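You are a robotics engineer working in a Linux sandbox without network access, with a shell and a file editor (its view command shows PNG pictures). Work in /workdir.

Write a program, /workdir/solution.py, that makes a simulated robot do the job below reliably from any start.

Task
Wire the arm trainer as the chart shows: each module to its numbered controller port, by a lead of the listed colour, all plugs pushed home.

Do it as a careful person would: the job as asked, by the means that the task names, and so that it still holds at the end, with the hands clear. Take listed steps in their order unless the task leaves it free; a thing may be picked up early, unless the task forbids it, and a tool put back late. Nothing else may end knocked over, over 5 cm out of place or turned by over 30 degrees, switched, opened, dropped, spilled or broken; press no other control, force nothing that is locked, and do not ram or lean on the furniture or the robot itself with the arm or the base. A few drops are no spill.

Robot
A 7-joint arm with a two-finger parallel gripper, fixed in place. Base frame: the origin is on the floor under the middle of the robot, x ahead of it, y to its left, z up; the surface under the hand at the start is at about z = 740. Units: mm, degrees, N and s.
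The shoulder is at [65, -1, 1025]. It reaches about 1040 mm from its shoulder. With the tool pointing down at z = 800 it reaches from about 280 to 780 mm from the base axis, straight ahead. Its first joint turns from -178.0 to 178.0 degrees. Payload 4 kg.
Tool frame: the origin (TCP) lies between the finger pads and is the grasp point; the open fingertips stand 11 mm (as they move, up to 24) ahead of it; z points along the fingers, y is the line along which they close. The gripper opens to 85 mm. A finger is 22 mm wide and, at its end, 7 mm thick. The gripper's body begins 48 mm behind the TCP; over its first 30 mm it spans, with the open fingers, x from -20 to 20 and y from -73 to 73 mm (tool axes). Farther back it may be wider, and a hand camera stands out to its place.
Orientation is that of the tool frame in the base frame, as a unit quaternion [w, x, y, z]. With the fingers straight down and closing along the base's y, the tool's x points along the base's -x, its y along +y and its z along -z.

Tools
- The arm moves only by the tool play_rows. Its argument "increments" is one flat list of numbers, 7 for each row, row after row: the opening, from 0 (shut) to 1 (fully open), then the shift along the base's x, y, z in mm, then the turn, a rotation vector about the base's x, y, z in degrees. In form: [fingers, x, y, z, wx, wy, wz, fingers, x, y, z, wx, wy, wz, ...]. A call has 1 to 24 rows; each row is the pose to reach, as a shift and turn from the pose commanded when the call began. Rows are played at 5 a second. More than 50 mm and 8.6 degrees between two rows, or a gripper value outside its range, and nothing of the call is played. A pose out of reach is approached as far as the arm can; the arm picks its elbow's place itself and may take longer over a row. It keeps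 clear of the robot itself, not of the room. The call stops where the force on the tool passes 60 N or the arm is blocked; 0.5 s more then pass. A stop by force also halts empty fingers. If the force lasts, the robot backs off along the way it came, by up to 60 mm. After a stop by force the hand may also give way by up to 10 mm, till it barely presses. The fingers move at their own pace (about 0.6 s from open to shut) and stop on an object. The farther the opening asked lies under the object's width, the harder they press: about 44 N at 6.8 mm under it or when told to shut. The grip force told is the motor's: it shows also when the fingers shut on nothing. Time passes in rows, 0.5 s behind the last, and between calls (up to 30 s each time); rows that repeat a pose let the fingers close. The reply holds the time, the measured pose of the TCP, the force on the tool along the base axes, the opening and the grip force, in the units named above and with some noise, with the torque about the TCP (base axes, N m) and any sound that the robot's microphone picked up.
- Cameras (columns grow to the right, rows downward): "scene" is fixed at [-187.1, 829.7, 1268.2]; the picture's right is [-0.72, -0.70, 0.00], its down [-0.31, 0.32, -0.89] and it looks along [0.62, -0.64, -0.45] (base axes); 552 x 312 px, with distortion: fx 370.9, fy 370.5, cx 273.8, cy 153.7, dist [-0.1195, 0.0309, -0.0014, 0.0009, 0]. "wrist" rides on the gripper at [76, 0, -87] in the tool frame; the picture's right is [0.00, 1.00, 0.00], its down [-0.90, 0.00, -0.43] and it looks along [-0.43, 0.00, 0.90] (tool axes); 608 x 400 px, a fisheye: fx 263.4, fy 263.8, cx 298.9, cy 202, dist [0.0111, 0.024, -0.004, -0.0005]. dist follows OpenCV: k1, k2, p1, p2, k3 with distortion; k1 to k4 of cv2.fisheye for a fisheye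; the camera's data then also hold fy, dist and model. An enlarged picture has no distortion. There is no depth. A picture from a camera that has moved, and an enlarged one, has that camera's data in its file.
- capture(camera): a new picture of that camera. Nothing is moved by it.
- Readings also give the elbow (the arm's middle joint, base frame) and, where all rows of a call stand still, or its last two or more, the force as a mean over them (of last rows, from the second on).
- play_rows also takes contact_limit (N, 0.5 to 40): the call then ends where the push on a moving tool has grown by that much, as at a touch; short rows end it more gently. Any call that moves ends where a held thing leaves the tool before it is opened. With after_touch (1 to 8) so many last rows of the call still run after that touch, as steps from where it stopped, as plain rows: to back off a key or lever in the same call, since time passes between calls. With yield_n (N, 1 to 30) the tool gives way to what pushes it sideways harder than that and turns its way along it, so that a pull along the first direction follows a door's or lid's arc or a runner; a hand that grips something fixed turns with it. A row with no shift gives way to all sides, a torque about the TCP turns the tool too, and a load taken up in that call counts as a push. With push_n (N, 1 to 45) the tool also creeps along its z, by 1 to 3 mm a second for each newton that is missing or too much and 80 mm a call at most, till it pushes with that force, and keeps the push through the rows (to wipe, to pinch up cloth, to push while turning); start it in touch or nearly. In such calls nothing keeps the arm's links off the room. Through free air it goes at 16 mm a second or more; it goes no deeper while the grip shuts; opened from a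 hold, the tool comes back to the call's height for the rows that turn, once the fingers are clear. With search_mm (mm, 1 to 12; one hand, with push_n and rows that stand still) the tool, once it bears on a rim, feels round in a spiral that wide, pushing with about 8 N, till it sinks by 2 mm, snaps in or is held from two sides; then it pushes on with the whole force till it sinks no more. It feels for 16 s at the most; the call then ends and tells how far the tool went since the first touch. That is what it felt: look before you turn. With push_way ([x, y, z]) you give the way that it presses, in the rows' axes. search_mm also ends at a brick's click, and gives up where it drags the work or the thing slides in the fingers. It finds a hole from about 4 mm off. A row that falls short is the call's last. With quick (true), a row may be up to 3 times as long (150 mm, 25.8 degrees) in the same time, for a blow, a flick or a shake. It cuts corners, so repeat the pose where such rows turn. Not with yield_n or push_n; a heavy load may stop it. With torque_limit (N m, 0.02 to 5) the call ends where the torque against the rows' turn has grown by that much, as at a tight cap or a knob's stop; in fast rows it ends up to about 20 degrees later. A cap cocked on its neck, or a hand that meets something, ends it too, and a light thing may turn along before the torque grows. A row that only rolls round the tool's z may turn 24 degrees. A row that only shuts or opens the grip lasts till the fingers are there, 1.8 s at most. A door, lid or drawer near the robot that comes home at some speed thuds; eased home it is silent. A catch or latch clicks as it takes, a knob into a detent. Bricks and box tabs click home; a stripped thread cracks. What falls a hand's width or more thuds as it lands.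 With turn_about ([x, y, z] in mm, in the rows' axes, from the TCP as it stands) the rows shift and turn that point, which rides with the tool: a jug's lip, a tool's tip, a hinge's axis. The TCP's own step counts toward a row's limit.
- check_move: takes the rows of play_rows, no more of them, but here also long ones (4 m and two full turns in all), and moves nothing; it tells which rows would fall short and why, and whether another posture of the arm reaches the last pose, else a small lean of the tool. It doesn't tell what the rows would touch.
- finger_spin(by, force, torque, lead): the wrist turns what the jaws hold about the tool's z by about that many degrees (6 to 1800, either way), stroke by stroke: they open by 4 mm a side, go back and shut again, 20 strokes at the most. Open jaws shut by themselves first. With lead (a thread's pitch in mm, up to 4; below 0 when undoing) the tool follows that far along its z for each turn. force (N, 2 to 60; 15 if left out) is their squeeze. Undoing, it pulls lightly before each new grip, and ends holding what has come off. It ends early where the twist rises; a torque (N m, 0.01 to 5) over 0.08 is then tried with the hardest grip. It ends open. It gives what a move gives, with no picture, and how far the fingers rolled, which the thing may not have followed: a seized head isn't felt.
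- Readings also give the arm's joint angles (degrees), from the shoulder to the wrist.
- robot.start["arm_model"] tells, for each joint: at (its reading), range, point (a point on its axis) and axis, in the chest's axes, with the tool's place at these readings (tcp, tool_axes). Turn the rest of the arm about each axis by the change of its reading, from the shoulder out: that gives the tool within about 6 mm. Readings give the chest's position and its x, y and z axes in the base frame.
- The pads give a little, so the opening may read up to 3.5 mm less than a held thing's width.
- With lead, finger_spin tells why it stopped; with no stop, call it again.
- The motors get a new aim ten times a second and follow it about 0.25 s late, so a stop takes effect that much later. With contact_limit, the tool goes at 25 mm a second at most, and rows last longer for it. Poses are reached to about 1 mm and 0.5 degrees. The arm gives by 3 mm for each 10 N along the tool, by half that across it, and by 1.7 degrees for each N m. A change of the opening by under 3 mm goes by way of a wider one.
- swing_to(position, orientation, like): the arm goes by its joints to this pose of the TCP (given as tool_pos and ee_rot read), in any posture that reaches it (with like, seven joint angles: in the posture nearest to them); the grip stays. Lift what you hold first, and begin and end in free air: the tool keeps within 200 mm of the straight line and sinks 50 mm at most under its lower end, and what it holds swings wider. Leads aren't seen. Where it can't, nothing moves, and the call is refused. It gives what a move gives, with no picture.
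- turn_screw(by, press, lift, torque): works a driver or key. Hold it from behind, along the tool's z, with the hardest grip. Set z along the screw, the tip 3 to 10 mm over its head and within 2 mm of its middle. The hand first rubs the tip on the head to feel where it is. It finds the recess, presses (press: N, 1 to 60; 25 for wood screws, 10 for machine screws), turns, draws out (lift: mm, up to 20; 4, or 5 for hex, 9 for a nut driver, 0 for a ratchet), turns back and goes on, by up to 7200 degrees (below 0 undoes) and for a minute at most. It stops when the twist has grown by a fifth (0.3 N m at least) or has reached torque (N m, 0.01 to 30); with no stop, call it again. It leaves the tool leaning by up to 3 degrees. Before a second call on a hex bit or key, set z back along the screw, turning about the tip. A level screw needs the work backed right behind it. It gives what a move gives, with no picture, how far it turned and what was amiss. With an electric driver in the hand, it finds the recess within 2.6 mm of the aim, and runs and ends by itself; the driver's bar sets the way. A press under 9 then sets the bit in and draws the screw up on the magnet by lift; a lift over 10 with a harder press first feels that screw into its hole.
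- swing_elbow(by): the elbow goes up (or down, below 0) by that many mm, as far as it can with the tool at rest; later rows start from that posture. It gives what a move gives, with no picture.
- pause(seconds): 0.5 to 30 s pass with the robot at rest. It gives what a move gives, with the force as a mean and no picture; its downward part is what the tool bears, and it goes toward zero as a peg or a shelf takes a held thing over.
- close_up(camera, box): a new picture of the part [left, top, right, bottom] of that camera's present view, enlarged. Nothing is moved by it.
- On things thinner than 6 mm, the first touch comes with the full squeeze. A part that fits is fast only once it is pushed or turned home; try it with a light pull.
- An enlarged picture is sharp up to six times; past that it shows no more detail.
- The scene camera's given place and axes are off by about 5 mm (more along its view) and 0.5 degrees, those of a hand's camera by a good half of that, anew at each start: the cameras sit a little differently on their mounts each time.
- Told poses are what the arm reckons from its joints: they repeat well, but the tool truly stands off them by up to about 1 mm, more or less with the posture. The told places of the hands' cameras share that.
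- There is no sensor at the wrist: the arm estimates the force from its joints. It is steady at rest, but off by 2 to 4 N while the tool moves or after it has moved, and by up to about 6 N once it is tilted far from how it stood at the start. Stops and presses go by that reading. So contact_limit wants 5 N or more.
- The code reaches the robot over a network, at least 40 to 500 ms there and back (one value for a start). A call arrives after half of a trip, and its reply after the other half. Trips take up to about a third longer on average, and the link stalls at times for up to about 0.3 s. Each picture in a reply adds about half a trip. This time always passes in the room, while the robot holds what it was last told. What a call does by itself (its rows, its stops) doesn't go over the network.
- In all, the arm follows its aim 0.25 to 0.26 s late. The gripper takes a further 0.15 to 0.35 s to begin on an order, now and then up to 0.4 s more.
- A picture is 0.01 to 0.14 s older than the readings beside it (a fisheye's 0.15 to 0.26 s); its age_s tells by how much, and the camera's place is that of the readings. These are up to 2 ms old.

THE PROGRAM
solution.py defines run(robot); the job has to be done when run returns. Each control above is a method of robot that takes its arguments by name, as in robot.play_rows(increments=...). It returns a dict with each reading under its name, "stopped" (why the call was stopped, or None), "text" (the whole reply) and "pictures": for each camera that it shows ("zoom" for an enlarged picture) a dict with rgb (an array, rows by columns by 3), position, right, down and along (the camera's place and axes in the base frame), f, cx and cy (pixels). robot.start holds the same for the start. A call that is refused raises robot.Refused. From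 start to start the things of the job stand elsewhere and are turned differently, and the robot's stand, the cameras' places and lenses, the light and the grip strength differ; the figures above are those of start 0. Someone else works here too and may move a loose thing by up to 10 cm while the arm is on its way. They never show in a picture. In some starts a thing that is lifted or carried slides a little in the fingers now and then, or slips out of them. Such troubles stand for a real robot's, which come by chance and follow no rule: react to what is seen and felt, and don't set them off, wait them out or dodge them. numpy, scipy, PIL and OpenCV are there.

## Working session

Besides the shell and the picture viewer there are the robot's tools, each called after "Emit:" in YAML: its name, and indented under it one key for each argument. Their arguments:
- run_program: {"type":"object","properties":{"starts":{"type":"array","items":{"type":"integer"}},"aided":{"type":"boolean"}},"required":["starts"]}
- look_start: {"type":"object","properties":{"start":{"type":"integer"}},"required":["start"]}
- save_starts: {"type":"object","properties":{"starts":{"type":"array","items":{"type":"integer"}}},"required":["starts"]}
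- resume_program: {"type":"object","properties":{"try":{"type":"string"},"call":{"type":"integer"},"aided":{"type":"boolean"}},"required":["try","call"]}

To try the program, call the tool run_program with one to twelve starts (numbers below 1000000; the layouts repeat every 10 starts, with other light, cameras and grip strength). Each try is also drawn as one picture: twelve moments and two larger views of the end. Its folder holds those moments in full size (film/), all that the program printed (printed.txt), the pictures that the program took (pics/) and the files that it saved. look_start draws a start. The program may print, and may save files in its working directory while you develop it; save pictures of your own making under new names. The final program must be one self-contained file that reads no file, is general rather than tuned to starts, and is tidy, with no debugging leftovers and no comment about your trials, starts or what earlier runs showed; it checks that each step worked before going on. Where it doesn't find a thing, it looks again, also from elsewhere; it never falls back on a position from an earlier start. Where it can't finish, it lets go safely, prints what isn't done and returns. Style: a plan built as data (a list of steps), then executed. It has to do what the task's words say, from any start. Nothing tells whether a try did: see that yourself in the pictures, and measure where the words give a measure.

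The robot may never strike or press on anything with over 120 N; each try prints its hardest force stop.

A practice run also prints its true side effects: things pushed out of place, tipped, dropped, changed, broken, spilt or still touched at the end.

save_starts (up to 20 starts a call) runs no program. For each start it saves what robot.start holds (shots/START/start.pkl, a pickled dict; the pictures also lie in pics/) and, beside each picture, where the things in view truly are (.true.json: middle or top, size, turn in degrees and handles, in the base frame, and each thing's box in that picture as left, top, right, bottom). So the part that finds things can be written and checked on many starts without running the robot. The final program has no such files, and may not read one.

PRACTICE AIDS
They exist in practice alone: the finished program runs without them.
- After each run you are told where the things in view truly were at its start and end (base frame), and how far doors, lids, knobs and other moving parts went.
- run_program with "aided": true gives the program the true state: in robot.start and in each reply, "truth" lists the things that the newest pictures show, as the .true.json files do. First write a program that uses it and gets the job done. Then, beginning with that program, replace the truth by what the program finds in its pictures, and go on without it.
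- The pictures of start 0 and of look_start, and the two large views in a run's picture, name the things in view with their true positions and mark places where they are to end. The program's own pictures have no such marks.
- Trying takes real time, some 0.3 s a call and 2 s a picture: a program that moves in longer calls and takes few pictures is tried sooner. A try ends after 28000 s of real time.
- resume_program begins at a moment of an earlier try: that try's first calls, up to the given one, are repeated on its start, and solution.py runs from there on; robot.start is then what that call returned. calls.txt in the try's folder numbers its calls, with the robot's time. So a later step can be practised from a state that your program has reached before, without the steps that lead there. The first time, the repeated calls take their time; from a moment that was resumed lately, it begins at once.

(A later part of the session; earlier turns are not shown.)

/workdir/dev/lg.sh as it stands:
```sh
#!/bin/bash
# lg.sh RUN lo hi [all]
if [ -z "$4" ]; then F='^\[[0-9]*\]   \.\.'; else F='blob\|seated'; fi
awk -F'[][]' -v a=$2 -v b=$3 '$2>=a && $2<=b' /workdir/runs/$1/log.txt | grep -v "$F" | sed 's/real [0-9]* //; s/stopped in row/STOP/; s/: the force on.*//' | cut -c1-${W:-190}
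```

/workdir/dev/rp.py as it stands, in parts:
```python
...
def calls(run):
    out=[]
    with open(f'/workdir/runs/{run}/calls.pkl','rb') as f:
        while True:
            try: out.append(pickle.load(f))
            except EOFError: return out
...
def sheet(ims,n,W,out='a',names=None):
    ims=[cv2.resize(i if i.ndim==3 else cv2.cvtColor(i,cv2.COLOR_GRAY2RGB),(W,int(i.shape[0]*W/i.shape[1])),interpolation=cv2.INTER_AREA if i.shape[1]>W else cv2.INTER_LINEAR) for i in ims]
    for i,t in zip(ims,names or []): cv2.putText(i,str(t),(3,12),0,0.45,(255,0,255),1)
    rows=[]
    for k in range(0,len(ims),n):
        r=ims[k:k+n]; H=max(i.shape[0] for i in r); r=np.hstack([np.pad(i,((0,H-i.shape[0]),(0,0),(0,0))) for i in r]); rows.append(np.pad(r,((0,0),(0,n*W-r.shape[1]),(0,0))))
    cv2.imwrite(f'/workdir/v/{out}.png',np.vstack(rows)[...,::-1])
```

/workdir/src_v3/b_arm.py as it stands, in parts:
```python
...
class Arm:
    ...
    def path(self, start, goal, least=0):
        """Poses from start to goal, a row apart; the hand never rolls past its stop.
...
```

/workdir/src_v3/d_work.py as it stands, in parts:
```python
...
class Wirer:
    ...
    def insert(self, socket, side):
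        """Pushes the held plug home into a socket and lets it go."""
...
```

```bash
cd /workdir && grep -n "OPENING" -B4 src_v2/d_work.py | head -50; for r in runs/012* runs/013*; do grep -B2 -A5 OPENING $r/log.txt | grep -v "fit near\|pick\|OVER" | sed -E 's/ real [0-9]+ p \[[^,]*, [^,]*, ([^]]*)\] F \[[^]]*\]/ z\1/; s/ q \[.*//; s/  \.\. play_rows [0-9]+ t [0-9.]+//' | cut -c1-40 | tr '\n' ' ' | sed 's/ -- /\n/g'; echo; done | grep -v '^$' | cut -c1-330
```

```text
181-                pin, side = unit(grip[:3, 0] * [1, 0, 1]), np.sign(grip[1, 1]) * ASIDE      # the pads have squared it
182-                self.grip = frame(np.column_stack([pin, side, np.cross(pin, side)]), place(grip) * [1, 0, 1])
183-                self.colour = colour
184-                return
185:            dbg("OPENING", arm.reply["opening"])  #D
[452]  z812.5 o 24.70 [453]  z819.7 o 0.00 [453] OPENING 0.00 [454]  z819.3 o 24.70 [455]  z816.0 o 24.70 [456]  z819.9 o 0.00 [456] OPENING 0.00 [457]  z819.3 o 24.70 [458]  z819.4 o 24.70 [458] TROUBLE the fingers didn't close o [459]  z819.4 o 24.70 [460]  z936.7 o 24.70
[468]  z812.6 o 24.70 [469]  z819.3 o 0.00 [469] OPENING 0.00 [470]  z819.7 o 24.70 [471]  z816.2 o 24.70 [472]  z820.0 o 0.00 [472] OPENING 0.00 [473]  z820.1 o 24.70 [474]  z820.1 o 24.70 [474] TROUBLE the fingers didn't close o [475]  z820.1 o 24.70 [476]  z935.2 o 24.70
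[485]  z813.0 o 24.70 [486]  z819.6 o 0.00 [486] OPENING 0.00 [487]  z819.6 o 24.70 [488]  z816.3 o 24.70 [489]  z820.6 o 0.00 [489] OPENING 0.00 [490]  z820.0 o 24.70 [491]  z820.0 o 24.70 [491] TROUBLE the fingers didn't close o [492]  z820.0 o 24.70 [493]  z935.7 o 24.70
[501]  z812.3 o 24.70 [502]  z819.6 o 0.00 [502] OPENING 0.00 [503]  z819.1 o 24.70 [504]  z817.2 o 24.70 [505]  z820.5 o 0.00 [505] OPENING 0.00 [506]  z820.5 o 24.70 [507]  z820.5 o 24.70 [507] TROUBLE the fingers didn't close o [508]  z820.5 o 24.70 [509]  z935.7 o 24.70
[1139]  z817.3 o 24.70 [1140]  z815.6 o 0.00 [1140] OPENING 0.00 [1141]  z815.7 o 24.70 [1142]  z820.1 o 24.70 [1143]  z820.2 o 0.00 [1143] OPENING 0.00 [1144]  z820.2 o 24.70 [1145]  z820.1 o 24.70 [1145] TROUBLE the fingers didn't close  [1146]  z820.1 o 24.70 [1147]  z940.0 o 24.70 
[135]  z805.9 o 33.90 [136]  z805.4 o 17.10 [136] OPENING 17.10 [137]  z805.5 o 33.60 [138]  z809.4 o 33.60 [139]  z810.2 o 5.90 [139] OPENING 5.90 [140]  z809.4 o 33.90 [141]  z809.5 o 33.90 [141] TROUBLE the fingers didn't close o [142]  z809.5 o 24.10 [143]  z938.5 o 25.20
[460]  z799.1 o 3.80 [461]  z799.6 o 3.50 [461] OPENING 3.50 [462]  z799.5 o 2.80 [463]  z804.0 o 2.40 [464]  z803.7 o 6.30 [464] OPENING 6.30 [465]  z803.8 o 6.30 [466]  z803.8 o 6.30 [466] TROUBLE the fingers didn't close o [467]  z803.8 o 6.60 [468]  z938.5 o 6.60
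[477]  z797.6 o 6.60 [478]  z798.1 o 6.60 [478] OPENING 6.60 [479]  z798.0 o 6.60 [480]  z802.3 o 6.60 [481]  z802.0 o 6.60 [481] OPENING 6.60 [482]  z802.0 o 6.60 [483]  z802.0 o 6.60 [483] TROUBLE the fingers didn't close o [484]  z802.0 o 6.60 [485]  z937.6 o 6.60
[518]  z795.7 o 6.60 [519]  z796.3 o 6.60 [519] OPENING 6.60 [520]  z796.2 o 6.60 [521]  z800.1 o 6.60 [522]  z800.0 o 6.60 [522] OPENING 6.60 [523]  z800.0 o 6.60 [524]  z800.0 o 6.60 [524] TROUBLE the fingers didn't close o [525]  z800.0 o 6.60 [526]  z938.8 o 6.60
[542]  z776.4 o 6.60 [543]  z777.1 o 6.60 [543] OPENING 6.60 [544]  z777.0 o 6.60 [545]  z781.4 o 6.60 [546]  z781.1 o 6.60 [546] OPENING 6.60 [547]  z781.2 o 6.60 [548]  z781.2 o 6.60 [548] TROUBLE the fingers didn't close o [549]  z781.2 o 6.60 [550]  z938.9 o 6.60
[558]  z776.1 o 6.60 [559]  z776.9 o 6.60 [559] OPENING 6.60 [560]  z776.7 o 6.60 [561]  z780.3 o 6.60 [562]  z780.2 o 6.60 [562] OPENING 6.60 [563]  z780.2 o 6.60 [564]  z780.2 o 6.60 [564] TROUBLE the fingers didn't close o [565]  z780.2 o 6.60 [566]  z939.7 o 6.60
[574]  z778.6 o 6.60 [575]  z779.4 o 6.60 [575] OPENING 6.60 [576]  z779.3 o 6.60 [577]  z783.6 o 6.60 [578]  z783.3 o 6.60 [578] OPENING 6.60 [579]  z783.4 o 6.60 [580]  z783.4 o 6.60 [580] TROUBLE the fingers didn't close o [581]  z783.4 o 6.60 [582]  z939.4 o 6.60
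[590]  z777.4 o 6.60 [591]  z778.2 o 6.60 [591] OPENING 6.60 [592]  z778.1 o 6.60 [593]  z781.9 o 6.60 [594]  z781.9 o 6.60 [594] OPENING 6.60 [595]  z781.9 o 6.60 [596]  z781.9 o 6.60 [596] TROUBLE the fingers didn't close o [597]  z781.9 o 6.60 [598]  z938.7 o 6.60
[606]  z778.0 o 6.60 [607]  z778.8 o 6.60 [607] OPENING 6.60 [608]  z778.7 o 6.60 [609]  z782.4 o 6.60 [610]  z782.4 o 6.60 [610] OPENING 6.60 [611]  z782.4 o 6.60 [612]  z782.4 o 6.60 [612] TROUBLE the fingers didn't close o [613]  z782.4 o 6.60 [614]  z939.0 o 6.60
[622]  z776.7 o 6.60 [623]  z776.9 o 6.60 [623] OPENING 6.60 [624]  z776.8 o 6.60 [625]  z781.3 o 6.60 [626]  z781.1 o 6.60 [626] OPENING 6.60 [627]  z781.2 o 6.60 [628]  z781.2 o 6.60 [628] TROUBLE the fingers didn't close o [629]  z781.2 o 6.60 [630]  z938.7 o 6.60
[639]  z780.1 o 6.60 [640]  z780.6 o 6.60 [640] OPENING 6.60 [641]  z780.5 o 6.60 [642]  z784.7 o 6.60 [643]  z784.5 o 6.60 [643] OPENING 6.60 [644]  z784.5 o 6.60 [645]  z784.5 o 6.60 [645] TROUBLE the fingers didn't close o [646]  z784.5 o 6.60 [647]  z939.6 o 6.60
[655]  z776.9 o 6.60 [656]  z777.7 o 6.60 [656] OPENING 6.60 [657]  z777.6 o 6.60 [658]  z781.7 o 6.60 [659]  z781.5 o 6.60 [659] OPENING 6.60 [660]  z781.6 o 6.60 [661]  z781.6 o 6.60 [661] TROUBLE the fingers didn't close o [662]  z781.6 o 6.60 [663]  z938.7 o 6.60
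[671]  z776.3 o 6.60 [672]  z776.5 o 6.60 [672] OPENING 6.60 [673]  z776.5 o 6.60 [674]  z780.8 o 6.60 [675]  z780.6 o 6.60 [675] OPENING 6.60 [676]  z780.7 o 6.60 [677]  z780.7 o 6.60 [677] TROUBLE the fingers didn't close o [678]  z780.7 o 6.60 [679]  z939.2 o 6.60
[687]  z778.4 o 6.60 [688]  z778.9 o 6.60 [688] OPENING 6.60 [689]  z778.7 o 6.60 [690]  z783.2 o 6.60 [691]  z782.9 o 6.60 [691] OPENING 6.60 [692]  z783.0 o 6.60 [693]  z783.0 o 6.60 [693] TROUBLE the fingers didn't close o [694]  z783.0 o 6.60 [695]  z939.1 o 6.60
[703]  z777.5 o 6.60 [704]  z778.1 o 6.60 [704] OPENING 6.60 [705]  z778.0 o 6.60 [706]  z782.1 o 6.60 [707]  z781.9 o 6.60 [707] OPENING 6.60 [708]  z781.9 o 6.60 [709]  z781.9 o 6.60 [709] TROUBLE the fingers didn't close o [710]  z781.9 o 6.60 [711]  z939.5 o 6.60
[719]  z777.3 o 6.60 [720]  z777.7 o 6.60 [720] OPENING 6.60 [721]  z777.6 o 6.60 [722]  z781.8 o 6.60 [723]  z781.6 o 6.60 [723] OPENING 6.60 [724]  z781.6 o 6.60 [725]  z781.6 o 6.60 [725] TROUBLE the fingers didn't close o [726]  z781.6 o 6.60 [727]  z938.5 o 6.60
[735]  z774.7 o 6.60 [736]  z775.0 o 6.60 [736] OPENING 6.60 [737]  z774.9 o 6.60 [738]  z778.6 o 6.60 [739]  z778.6 o 6.60 [739] OPENING 6.60 [740]  z778.6 o 6.60 [741]  z778.6 o 6.60 [741] TROUBLE the fingers didn't close o [742]  z778.6 o 6.60 [743]  z939.6 o 6.60
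[751]  z775.5 o 6.60 [752]  z775.8 o 6.60 [752] OPENING 6.60 [753]  z775.7 o 6.60 [754]  z779.9 o 6.60 [755]  z779.7 o 6.60 [755] OPENING 6.60 [756]  z779.7 o 6.60 [757]  z779.7 o 6.60 [757] TROUBLE the fingers didn't close o [758]  z779.7 o 6.60 [759]  z939.5 o 6.60
[767]  z774.9 o 6.60 [768]  z775.3 o 6.60 [768] OPENING 6.60 [769]  z775.2 o 6.60 [770]  z778.9 o 6.60 [771]  z778.7 o 6.60 [771] OPENING 6.60 [772]  z778.7 o 6.60 [773]  z778.7 o 6.60 [773] TROUBLE the fingers didn't close o [774]  z778.7 o 6.60 [775]  z939.4 o 6.60
[783]  z775.2 o 6.60 [784]  z775.6 o 6.60 [784] OPENING 6.60 [785]  z775.5 o 6.60 [786]  z779.3 o 6.60 [787]  z779.1 o 6.60 [787] OPENING 6.60 [788]  z779.1 o 6.60 [789]  z779.1 o 6.60 [789] TROUBLE the fingers didn't close o [790]  z779.1 o 6.60 [791]  z939.1 o 6.60
[799]  z774.3 o 7.30 [800]  z774.7 o 7.30 [800] OPENING 7.30 [801]  z774.6 o 7.30 [802]  z778.6 o 7.30 [803]  z778.4 o 7.30 [803] OPENING 7.30 [804]  z778.4 o 7.30 [805]  z778.4 o 7.30 [805] TROUBLE the fingers didn't close o [806]  z778.4 o 7.30 [807]  z939.5 o 7.30
[815]  z774.1 o 7.30 [816]  z774.3 o 7.30 [816] OPENING 7.30 [817]  z774.3 o 7.30 [818]  z778.4 o 7.30 [819]  z778.2 o 7.30 [819] OPENING 7.30 [820]  z778.3 o 7.30 [821]  z778.3 o 7.30 [821] TROUBLE the fingers didn't close o [822]  z778.3 o 7.30 [823]  z939.3 o 7.30
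[831]  z775.7 o 7.30 [832]  z776.0 o 7.30 [832] OPENING 7.30 [833]  z776.0 o 7.30 [834]  z780.2 o 7.30 [835]  z780.1 o 7.30 [835] OPENING 7.30 [836]  z780.1 o 7.30 [837]  z780.1 o 7.30 [837] TROUBLE the fingers didn't close o [838]  z780.1 o 7.30 [839]  z939.2 o 7.30
[847]  z776.3 o 7.30 [848]  z776.4 o 7.30 [848] OPENING 7.30 [849]  z776.4 o 7.30 [850]  z780.4 o 7.30 [851]  z780.3 o 7.30 [851] OPENING 7.30 [852]  z780.3 o 7.30 [853]  z780.3 o 7.30 [853] TROUBLE the fingers didn't close o [854]  z780.3 o 7.30 [855]  z938.2 o 7.30
[863]  z775.2 o 7.30 [864]  z775.7 o 7.30 [864] OPENING 7.30 [865]  z775.6 o 7.30 [866]  z779.3 o 7.30 [867]  z779.0 o 7.30 [867] OPENING 7.30 [868]  z779.1 o 7.30 [869]  z779.1 o 7.30 [869] TROUBLE the fingers didn't close o [870]  z779.1 o 7.30 [871]  z939.1 o 7.30
[879]  z774.6 o 7.30 [880]  z775.0 o 7.30 [880] OPENING 7.30 [881]  z774.9 o 7.30 [882]  z779.1 o 7.30 [883]  z779.0 o 7.30 [883] OPENING 7.30 [884]  z779.0 o 7.30 [885]  z779.0 o 7.30 [885] TROUBLE the fingers didn't close o [886]  z779.0 o 7.30 [887]  z938.9 o 7.30
[895]  z775.3 o 7.30 [896]  z775.7 o 7.30 [896] OPENING 7.30 [897]  z775.6 o 7.30 [898]  z779.9 o 7.30 [899]  z779.8 o 7.30 [899] OPENING 7.30 [900]  z779.8 o 7.30 [901]  z779.8 o 7.30 [901] TROUBLE the fingers didn't close o [902]  z779.8 o 7.30 [903]  z939.4 o 7.30
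[911]  z775.8 o 7.30 [912]  z775.8 o 7.30 [912] OPENING 7.30 [913]  z775.8 o 7.30 [914]  z780.1 o 7.30 [915]  z780.0 o 7.30 [915] OPENING 7.30 [916]  z780.0 o 7.30 [917]  z780.0 o 7.30 [917] TROUBLE the fingers didn't close o [918]  z780.0 o 7.30 [919]  z938.8 o 7.30 
[355]  z779.9 o 28.70 [356]  z780.5 o 17.10 [356] OPENING 17.10 [357]  z780.5 o 29.70 [358]  z784.0 o 29.70 [359]  z791.5 o 0.00 [359] OPENING 0.00 [360]  z791.0 o 28.70 [361]  z791.0 o 28.70 [361] TROUBLE the fingers didn't close o [362]  z791.0 o 24.80 [363]  z934.0 o 24.80
[372]  z778.1 o 33.90 [373]  z778.8 o 17.10 [373] OPENING 17.10 [374]  z777.9 o 33.60 [375]  z782.2 o 33.60 [376]  z782.1 o 0.00 [376] OPENING 0.00 [377]  z782.1 o 33.90 [378]  z782.1 o 33.90 [378] TROUBLE the fingers didn't close o [379]  z782.4 o 24.80 [380]  z940.4 o 24.80
[424]  z776.4 o 28.70 [425]  z776.4 o 16.80 [425] OPENING 16.80 [426]  z776.3 o 29.70 [427]  z779.7 o 29.70 [428]  z780.5 o 11.90 [429] held tip [9.26, -1.1, 49.7] angle  
[640]  z772.1 o 24.80 [641]  z772.6 o 15.60 [641] OPENING 15.60 [642]  z772.6 o 25.20 [643]  z777.3 o 25.20 [644]  z777.2 o 12.00 [645] held tip [8.59, -0.2, 50.06] angle
[767]  z777.5 o 28.80 [768]  z777.6 o 16.80 [768] OPENING 16.80 [769]  z777.5 o 29.60 [770]  z782.1 o 29.60 [771]  z782.9 o 12.40 [772] held tip [9.7, -0.39, 50.46] angle
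[871]  z807.4 o 8.00 [872]  z806.9 o 8.00 [872] OPENING 8.00 [873]  z807.1 o 8.00 [874]  z810.1 o 8.00 [875]  z810.8 o 8.00 [875] OPENING 8.00 [876]  z810.8 o 8.00 [877]  z810.8 o 8.00 [877] TROUBLE the fingers didn't close o [878]  z810.8 o 8.00 [879]  z940.7 o 8.00 
[1463]  z782.0 o 24.80 [1464]  z789.4 o 0.00 [1464] OPENING 0.00 [1465]  z788.7 o 24.80 [1466]  z793.2 o 24.80 [1467]  z793.1 o 0.00 [1467] OPENING 0.00 [1468]  z793.2 o 24.80 [1469]  z793.2 o 24.80 [1469] TROUBLE the fingers didn't close  [1470]  z793.2 o 24.80 [1471]  z939.6 o 24.80
[1481]  z784.8 o 28.90 [1482]  z789.3 o 0.00 [1482] OPENING 0.00 [1483]  z789.5 o 28.90 [1484]  z788.5 o 28.90 [1485]  z789.5 o 0.00 [1485] OPENING 0.00 [1486]  z788.6 o 28.90 [1487]  z788.6 o 28.90 [1487] TROUBLE the fingers didn't close  [1488]  z788.6 o 24.80 [1489]  z940.6 o 24.80
[1516]  z785.0 o 25.20 [1517]  z784.9 o 0.00 [1517] OPENING 0.00 [1518]  z785.4 o 24.80 [1519]  z788.4 o 24.80 [1520]  z788.5 o 0.00 [1520] OPENING 0.00 [1521]  z788.5 o 24.80 [1522]  z788.5 o 24.80 [1522] TROUBLE the fingers didn't close  [1523]  z788.5 o 24.80 [1524]  z939.1 o 24.80
[1557]  z784.8 o 24.80 [1558]  z784.9 o 0.00 [1558] OPENING 0.00 [1559]  z784.8 o 24.80 [1560]  z788.8 o 24.80 [1561]  z788.9 o 0.00 [1561] OPENING 0.00 [1562]  z788.9 o 24.80 [1563]  z788.9 o 24.80 [1563] TROUBLE the fingers didn't close  [1564]  z788.9 o 24.80 [1565]  z940.0 o 24.80
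[1693]  z780.6 o 24.80 [1694]  z788.7 o 0.00 [1694] OPENING 0.00 [1695]  z788.3 o 24.80 [1696]  z784.5 o 24.80 [1697]  z789.1 o 0.00 [1697] OPENING 0.00 [1698]  z789.4 o 24.80 [1699]  z789.4 o 24.80 [1699] TROUBLE the fingers didn't close  [1700]  z789.4 o 24.80 [1701]  z935.7 o 24.80 
[133]  z802.6 o 24.80 [134]  z802.8 o 16.80 [134] OPENING 16.80 [135]  z802.7 o 24.80 [136]  z803.0 o 24.80 [137]  z803.1 o 13.90 [138]  z803.1 o 11.90 
[465]  z774.7 o 24.80 [466]  z774.8 o 14.90 [466] OPENING 14.90 [467]  z774.8 o 25.70 [468]  z777.7 o 25.70 [469]  z777.6 o 13.90 [470]  z777.8 o 12.10 [471]  z837.8 o 12.10
[704]  z773.4 o 28.80 [705]  z773.5 o 15.20 [705] OPENING 15.20 [706]  z773.6 o 28.80 [707]  z776.8 o 28.80 [708]  z776.8 o 13.90 [709]  z776.8 o 12.10 
[96]  z803.1 o 29.60 [97]  z803.4 o 17.20 [97] OPENING 17.20 [98]  z803.4 o 29.20 [99]  z804.6 o 29.20 [100]  z804.8 o 16.80 [100] OPENING 16.80 [100] TROUBLE the fingers didn't close o [101]  z804.8 o 24.80 [102]  z964.6 o 24.80 [103]  z1061.0 o 24.80 [106] deck [-0.21, 0.52, 0.0] -0.02 mark
[110]  z803.2 o 25.20 [111]  z803.3 o 16.80 [111] OPENING 16.80 [112]  z803.3 o 24.80 [113]  z804.5 o 24.80 [114]  z805.0 o 17.20 [114] OPENING 17.20 [114] TROUBLE the fingers didn't close o [115]  z804.9 o 25.20 [116]  z964.7 o 25.20 [117]  z1061.1 o 25.20 [120] deck [0.24, -0.16, 0.0] 0.03 marks
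[124]  z803.2 o 25.20 [125]  z803.4 o 16.80 [125] OPENING 16.80 [126]  z803.2 o 24.80 [127]  z804.2 o 24.80 [128]  z804.4 o 16.80 [128] OPENING 16.80 [128] TROUBLE the fingers didn't close o [129]  z804.4 o 24.80 [130]  z965.0 o 24.80 [131]  z1060.7 o 24.80 [134] deck [-0.06, 0.26, 0.0] 0.25 marks
[139]  z805.9 o 24.80 [140]  z805.9 o 16.80 [140] OPENING 16.80 [141]  z805.9 o 24.80 [142]  z808.9 o 24.80 [143]  z808.7 o 16.80 [143] OPENING 16.80 [143] TROUBLE the fingers didn't close o [144]  z808.8 o 24.80 [145]  z965.0 o 24.80 [146]  z1061.2 o 24.80 [149] deck [0.03, 0.03, 0.0] 0.01 marks 
[153]  z804.0 o 28.80 [154]  z804.4 o 17.20 [154] OPENING 17.20 [155]  z804.4 o 28.80 [156]  z807.1 o 28.80 [157]  z807.2 o 17.20 [157] OPENING 17.20 [157] TROUBLE the fingers didn't close o [158]  z807.2 o 25.20 [159]  z964.6 o 25.20 [160]  z1060.5 o 25.20 [163] deck [-0.1, 0.48, 0.0] -0.02 marks
[167]  z802.0 o 33.20 [168]  z802.4 o 17.20 [168] OPENING 17.20 [169]  z802.0 o 34.00 [170]  z804.0 o 34.00 [171]  z804.4 o 12.80 [172]  z804.7 o 12.80 
[326]  z778.2 o 24.90 [327]  z778.5 o 16.80 [327] OPENING 16.80 [328]  z778.5 o 25.20 [329]  z781.7 o 25.20 [330]  z781.5 o 16.80 [330] OPENING 16.80 [330] TROUBLE the fingers didn't close o [331]  z781.6 o 25.20 [332]  z970.5 o 25.20 [333]  z1067.3 o 25.20 [336] deck [-44.68, 18.61, 0.0] -4.56 ma
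[340]  z779.1 o 25.20 [341]  z779.0 o 16.80 [341] OPENING 16.80 [342]  z779.1 o 25.20 [343]  z782.3 o 25.20 [344]  z782.1 o 16.80 [344] OPENING 16.80 [344] TROUBLE the fingers didn't close o [345]  z782.2 o 25.20 [346]  z970.7 o 25.20 [347]  z1067.0 o 25.20 [350] deck [-44.41, 18.36, 0.0] -4.51 ma
[636]  z788.7 o 24.90 [637]  z788.5 o 16.50 [637] OPENING 16.50 [638]  z788.5 o 24.90 [639]  z791.9 o 24.90 [640]  z791.7 o 13.90 [641]  z791.8 o 11.90
[821]  z777.3 o 24.90 [822]  z776.8 o 16.80 [822] OPENING 16.80 [823]  z776.9 o 25.20 [824]  z780.2 o 25.20 [825]  z780.1 o 16.80 [825] OPENING 16.80 [825] TROUBLE the fingers didn't close o [826]  z780.1 o 25.20 [827]  z970.7 o 25.20 [828]  z1067.8 o 25.20 [831] deck [-44.91, 16.01, 0.0] -4.94 ma
[1046]  z788.6 o 33.90 [1047]  z789.6 o 17.70 [1047] OPENING 17.70 [1048]  z789.6 o 33.60 [1049]  z792.6 o 33.60 [1050]  z792.5 o 13.60 [1051]  z792.6 o 0.00 [1051] OPENING 0.00 [1051] TROUBLE the fingers didn't close  [1052]  z792.6 o 24.90 [1053]  z971.2 o 24.90 [1054]  z1067.5 o 24.90 [1057] deck [-44.7, 16.26, 0.0] -4.92 ma
[1099]  z811.8 o 14.50 [1100]  z811.7 o 4.90 [1100] OPENING 4.90 [1100] TROUBLE the fingers didn't close  [1100] ABORT [1101]  z812.3 o 25.20 [1102]  z970.7 o 25.20 [1103]  z1067.1 o 25.20 
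[55]  z814.7 o 14.10 [56]  z819.8 o 0.00 [56] OPENING 0.00 [56] TROUBLE the fingers didn't close on [57]  z819.9 o 24.90 [58]  z971.9 o 24.90 [59]  z1073.7 o 24.90 [62] deck [0.12, 0.52, 0.0] 0.00 marks 4
[192]  z818.2 o 14.10 [193]  z818.3 o 0.00 [193] OPENING 0.00 [193] TROUBLE the fingers didn't close o [194]  z818.1 o 24.90 [195]  z977.1 o 24.90 [196]  z1073.9 o 24.90 [199] deck [0.42, -0.2, 0.0] -0.02 marks
[203]  z818.7 o 14.10 [204]  z818.7 o 0.00 [204] OPENING 0.00 [204] TROUBLE the fingers didn't close o [205]  z818.7 o 24.90 [206]  z977.5 o 24.90 [207]  z1073.8 o 24.90 [210] deck [0.26, 0.35, 0.0] -0.01 marks
[214]  z818.3 o 14.10 [215]  z818.3 o 0.00 [215] OPENING 0.00 [215] TROUBLE the fingers didn't close o [216]  z818.3 o 24.90 [217]  z977.1 o 24.90 [218]  z1074.0 o 24.90 [221] deck [0.35, 0.17, 0.0] -0.02 marks
[225]  z818.0 o 14.10 [226]  z818.0 o 0.00 [226] OPENING 0.00 [226] TROUBLE the fingers didn't close o [227]  z818.0 o 24.90 [228]  z977.9 o 24.90 [229]  z1073.3 o 24.90 [232] deck [0.06, 0.31, 0.0] -0.03 marks
[236]  z818.3 o 14.10 [237]  z818.3 o 0.00 [237] OPENING 0.00 [237] TROUBLE the fingers didn't close o [237] ABORT [238]  z818.3 o 24.90 [239]  z977.8 o 24.90 [240]  z1073.3 o 24.90 
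[292]  z776.0 o 24.80 [293]  z776.2 o 16.70 [293] OPENING 16.70 [294]  z776.2 o 24.80 [295]  z779.4 o 24.80 [296]  z779.9 o 13.60 [297]  z780.2 o 12.20
[323]  z776.1 o 24.80 [324]  z776.3 o 16.30 [324] OPENING 16.30 [325]  z776.3 o 24.80 [326]  z779.4 o 24.80 [327]  z779.8 o 13.60 [328]  z780.4 o 12.90
[354]  z776.7 o 24.80 [355]  z776.4 o 16.70 [355] OPENING 16.70 [356]  z776.4 o 24.80 [357]  z779.8 o 24.80 [358]  z779.8 o 16.70 [358] OPENING 16.70 [358] TROUBLE the fingers didn't close o [359]  z779.9 o 24.80 [360]  z970.5 o 24.80 [361]  z1065.5 o 24.80 [364] deck [-0.08, 0.06, 0.0] 0.00 marks
[709]  z777.1 o 24.80 [710]  z777.3 o 16.70 [710] OPENING 16.70 [711]  z777.3 o 24.80 [712]  z780.1 o 24.80 [713]  z781.1 o 13.60 [714]  z779.7 o 11.90 
[1252]  z775.0 o 28.80 [1253]  z775.0 o 16.60 [1253] OPENING 16.60 [1254]  z774.9 o 28.80 [1255]  z778.3 o 28.80 [1256]  z779.0 o 13.10 [1257]  z778.3 o 12.20 
```

```bash
cd /workdir && for r in runs/013_start3[1356]; do grep "\] deck" $r/log.txt | awk '{gsub(/[\[\],]/,""); if (($3-a)^2+($4-b)^2>6) printf "%s:(%.0f,%.0f,%.1f) ", $1,$3,$4,$6; a=$3; b=$4}'; echo; done; W=135 dev/lg.sh 013_start33 243 266 all | grep -v "fit near"; ls runs/013_start33/film
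```

```text
9:(61,61,0.0) 16:(0,-0,0.0) 
9:(60,60,0.0) 17:(-0,0,-0.0) 269:(-44,19,-4.5) 632:(-45,16,-5.0) 
9:(58,58,0.0) 16:(-0,-0,-0.0) 
9:(62,62,0.0) 17:(-0,-0,-0.0) 1002:(18,28,6.8) 
[243]   .. play_rows 19 t 559.00 p [506.0, 264.8, 899.4] F [1.0, -0.5, 0.7] o 11.90 q [38, 54, 52, 76, -62, 100, -32]
[243] insert 18 [-135.0, 8.0, 0.0] side -45.47
[244]   .. play_rows 9 t 561.50 p [509.3, 275.5, 838.9] F [1.5, 1.0, 0.3] o 11.90 q [46, 52, 56, 104, -83, 78, -44]
[245] held tip [11.1, -0.32, 46.82] angle 35.26 0.70
[245] ring [-0.28, -0.33, 0.0] ray [-0.28, -0.09, -0.15]
[246]   .. play_rows 3 t 563.90 p [508.7, 275.9, 829.4] F [1.6, 0.1, 0.2] o 11.90 q [46, 53, 55, 105, -84, 77, -43]
[247]   .. play_rows 10 t 567.10 p [509.4, 275.2, 817.2] F [1.3, 0.5, 0.8] o 11.90 q [46, 55, 55, 106, -86, 77, -41] STOP 10
[247] depth 8.51 offset (0, 0) off [0.64, 0.58, -8.51]
[248]   .. play_rows 5 t 568.90 p [509.4, 274.9, 811.1] F [-2.1, -3.3, 9.9] o 11.90 q [45, 55, 54, 106, -86, 77, -41] heard: snap
[248] push True 14.53 [-2.1, -3.3, 9.9]
[249]   .. play_rows 3 t 570.30 p [509.4, 275.2, 811.2] F [0.2, -2.2, 1.2] o 11.90 q [45, 55, 54, 106, -86, 77, -41]
[249] home [0.72, 0.52, -14.55] from hole [0.81, 0.24, -14.55]
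[250]   .. play_rows 2 t 571.90 p [509.6, 276.4, 811.1] F [0.4, 0.5, 0.3] o 24.90 q [46, 55, 54, 106, -86, 77, -41]
[251]   .. play_rows 2 t 573.10 p [509.2, 249.8, 847.8] F [1.3, 0.1, 0.5] o 24.90 q [44, 51, 58, 106, -81, 80, -42]
[252]   .. play_rows 24 t 575.10 p [509.2, 251.3, 866.7] F [2.9, 1.6, -2.2] o 24.90 q [44, 49, 57, 105, -79, 81, -43] STOP 6
[252] HOOKED [509.2, 251.3, 866.7] [2.9, 1.6, -2.2]
[253]   .. play_rows 2 t 576.30 p [509.4, 250.4, 862.8] F [2.6, 1.4, -1.5] o 24.90 q [45, 49, 58, 105, -79, 79, -44]
[254]   .. play_rows 12 t 579.50 p [510.4, 309.3, 861.7] F [3.0, -3.4, -3.1] o 24.90 q [50, 50, 57, 102, -82, 77, -51]
[255]   .. play_rows 22 t 581.00 p [510.1, 309.9, 865.5] F [3.6, -1.1, -5.0] o 24.90 q [50, 50, 56, 102, -82, 77, -51] STOP 3
[255] HOOKED [510.1, 309.9, 865.5] [3.6, -1.1, -5.0]
[256]   .. play_rows 2 t 582.20 p [510.7, 309.6, 862.8] F [4.2, -2.6, -4.6] o 24.90 q [50, 50, 56, 102, -81, 76, -51]
[257]   .. play_rows 12 t 585.40 p [512.9, 367.3, 861.9] F [3.7, -6.2, -3.9] o 24.90 q [55, 51, 55, 98, -84, 73, -58]
[258]   .. play_rows 22 t 586.80 p [512.3, 366.7, 864.5] F [2.6, -0.7, -1.5] o 24.90 q [54, 51, 54, 98, -84, 73, -58] STOP 3
[258] HOOKED [512.3, 366.7, 864.5] [2.6, -0.7, -1.5]
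[259]   .. play_rows 2 t 588.10 p [513.2, 366.8, 863.2] F [2.5, 0.6, -1.0] o 24.90 q [55, 51, 55, 98, -83, 73, -58]
[260]   .. play_rows 12 t 589.90 p [504.4, 372.4, 862.0] F [2.2, -2.9, -2.4] o 24.90 q [55, 50, 54, 99, -84, 72, -58] STOP 5
[261]   .. play_rows 22 t 591.30 p [504.9, 371.7, 864.5] F [1.6, -0.9, -3.4] o 24.90 q [55, 50, 53, 99, -84, 72, -58] STOP 3
[261] HOOKED [504.9, 371.7, 864.5] [1.6, -0.9, -3.4]
[262]   .. play_rows 2 t 592.50 p [504.7, 373.1, 862.5] F [2.6, -3.0, -3.7] o 24.90 q [56, 50, 54, 99, -83, 71, -58]
[263]   .. play_rows 12 t 595.30 p [536.4, 393.2, 861.0] F [2.0, -0.8, -0.9] o 24.90 q [53, 53, 52, 92, -84, 72, -62] STOP 10
[264]   .. play_rows 23 t 600.70 p [536.2, 394.0, 971.5] F [1.0, 0.2, -0.3] o 24.90 q [55, 44, 56, 85, -74, 78, -76] heard: pop
[265]   .. play_rows 19 t 605.30 p [515.6, 107.2, 1067.2] F [0.2, 0.1, -0.2] o 24.90 q [47, 16, 54, 92, -27, 70, 58] heard: thud
[265] SWING [515.6, 107.2, 1067.2] from [515.6, 107.2, 1067.2] [46.9, 16.2, 53.8, 91.9, -27.4, 69.6, 57.9]
[266]   .. swing_to 0 t 608.80 p [515.8, 107.1, 1067.1] F [0.0, 0.7, 0.4] o 24.90 q [7, 13, 0, 90, -11, 65, 43]
00_0s.png
01_59s.png
02_125s.png
03_207s.png
04_339s.png
05_526s.png
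06_814s.png
07_1007s.png
08_1243s.png
09_1535s.png
10_2001s.png
11_2429s.png
```

```bash
cd /workdir && cat > dev/t.py <<'E'
import sys; sys.path.insert(0,'/workdir/dev')
from rp import *
import glob
def top(run,n): return cv2.imread(f'/workdir/runs/{run}/top{n:04d}.jpg')[:,130:-130,::-1]
c=calls('013_start33')
print([ (n,list(c[n][2].get('pictures',{}))) for n in range(243,256)])
sheet([top('013_start33',229),top('013_start33',269),top('013_start36',978),top('013_start36',1002)],2,860,names=[229,269,978,1002])
E
python dev/t.py; W=135 dev/lg.sh 013_start36 980 1000 all | grep -v "fit near"
```

```text
[(243, []), (244, []), (245, ['zoom']), (246, []), (247, []), (248, []), (249, []), (250, []), (251, []), (252, []), (253, []), (254, []), (255, [])]
[980] pick blue [274.47, -19.46, -24.0] head -179.82 grasp 27 54.92 1.37 0.48 25.12 pitch 3.50
[980] OVER CABLE 53
[981]   .. play_rows 3 t 1996.00 p [794.3, -25.3, 795.0] F [-0.2, -1.2, 0.8] o 25.00 q [1, 65, -5, 45, 18, 60, 126]
[982]   .. play_rows 4 t 1997.60 p [794.3, -24.2, 779.4] F [-0.2, 0.2, 1.3] o 25.00 q [1, 66, -5, 45, 18, 59, 125]
[983]   .. play_rows 2 t 1998.90 p [794.3, -24.4, 779.3] F [0.2, 0.2, -0.4] o 14.10 q [1, 66, -5, 45, 18, 59, 125]
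[984]   .. play_rows 2 t 2000.40 p [794.3, -24.3, 779.4] F [0.5, 0.0, 0.0] o 12.20 q [1, 66, -5, 45, 18, 59, 125]
[985]   .. play_rows 3 t 2001.80 p [792.8, -26.4, 835.4] F [-3.3, -2.2, -3.1] o 12.20 q [1, 62, -5, 45, 18, 63, 126]
[985] SHORT 0 [794.3, -24.3, 839.4] from [792.8, -26.4, 835.4] [0.9, 62.1, -5.4, 44.7, 18.3, 63.3, 126.4]
[986]   .. play_rows 2 t 2002.90 p [793.2, -24.4, 837.6] F [-5.4, -2.6, -6.6] o 12.20 q [1, 62, -5, 44, 18, 64, 126]
[986] lane 4.09
[986] lay at [-393.5, -131.76, -24.0] head -115.60
[987]   .. play_rows 17 t 2007.90 p [807.8, 8.4, 1079.1] F [0.7, -0.3, 4.3] o 12.20 q [-34, 45, -32, 70, -44, 39, 84]
[987] SHORT 0 [805.63, 5.74, 1072.35] from [807.8, 8.4, 1079.1] [-33.5, 44.9, -32.5, 70.4, -44.1, 39.1, 84.4]
[988]   .. play_rows 2 t 2009.10 p [806.0, 6.0, 1071.8] F [0.3, 0.8, 5.1] o 12.20 q [-33, 45, -31, 70, -43, 39, 83]
[989]   .. play_rows 11 t 2012.00 p [805.5, 5.6, 1267.0] F [-0.5, 0.6, 4.9] o 12.20 q [-25, 40, -22, 40, -33, 65, 56]
[989] lay turn 39.92 high 905.60
[990]   .. play_rows 24 t 2017.60 p [531.7, 171.8, 1266.0] F [-0.1, 0.1, 1.9] o 12.20 q [-12, 3, -22, 76, -18, 67, 27]
[991]   .. play_rows 24 t 2023.10 p [222.2, 358.8, 1263.0] F [0.3, -0.8, 2.1] o 12.20 q [35, 10, -50, 61, 20, 103, -48]
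[992]   .. play_rows 7 t 2025.20 p [222.9, 359.0, 1119.4] F [0.4, -0.1, 2.0] o 12.20 q [29, 6, -48, 91, 16, 75, -50]
[993]   .. play_rows 20 t 2029.90 p [484.0, 449.9, 946.6] F [-0.1, -0.8, 2.6] o 12.20 q [29, 42, -38, 75, 36, 60, -42]
[993] put at [-279.0, 107.22, -24.0] head 44.40
[994]   .. play_rows 10 t 2032.70 p [493.3, 449.6, 794.2] F [-1.2, -0.1, -1.0] o 12.20 q [32, 67, -32, 47, 21, 79, -53]
[995]   .. play_rows 4 t 2034.20 p [493.6, 449.7, 780.8] F [-0.4, -1.6, 0.1] o 12.20 q [31, 68, -33, 48, 22, 78, -54]
[996]   .. play_rows 2 t 2035.80 p [493.6, 449.7, 780.8] F [-0.1, -1.5, 0.9] o 25.00 q [31, 68, -33, 48, 22, 78, -54]
[997]   .. play_rows 4 t 2037.50 p [493.5, 450.2, 911.0] F [0.3, -0.1, 1.2] o 25.00 q [33, 61, -33, 37, 19, 93, -52]
[998]   .. play_rows 10 t 2040.20 p [530.0, 91.6, 1065.8] F [-1.7, 0.1, 1.2] o 25.00 q [-37, 25, -62, 87, 16, 66, 21]
[998] SWING [530.0, 91.6, 1065.8] from [530.0, 91.6, 1065.8] [-37.0, 25.0, -61.8, 87.0, 16.4, 66.1, 21.1]
[999]   .. swing_to 0 t 2043.80 p [530.3, 92.5, 1066.0] F [-0.4, -0.2, 2.2] o 25.00 q [4, 14, -1, 88, -11, 65, 44]
```

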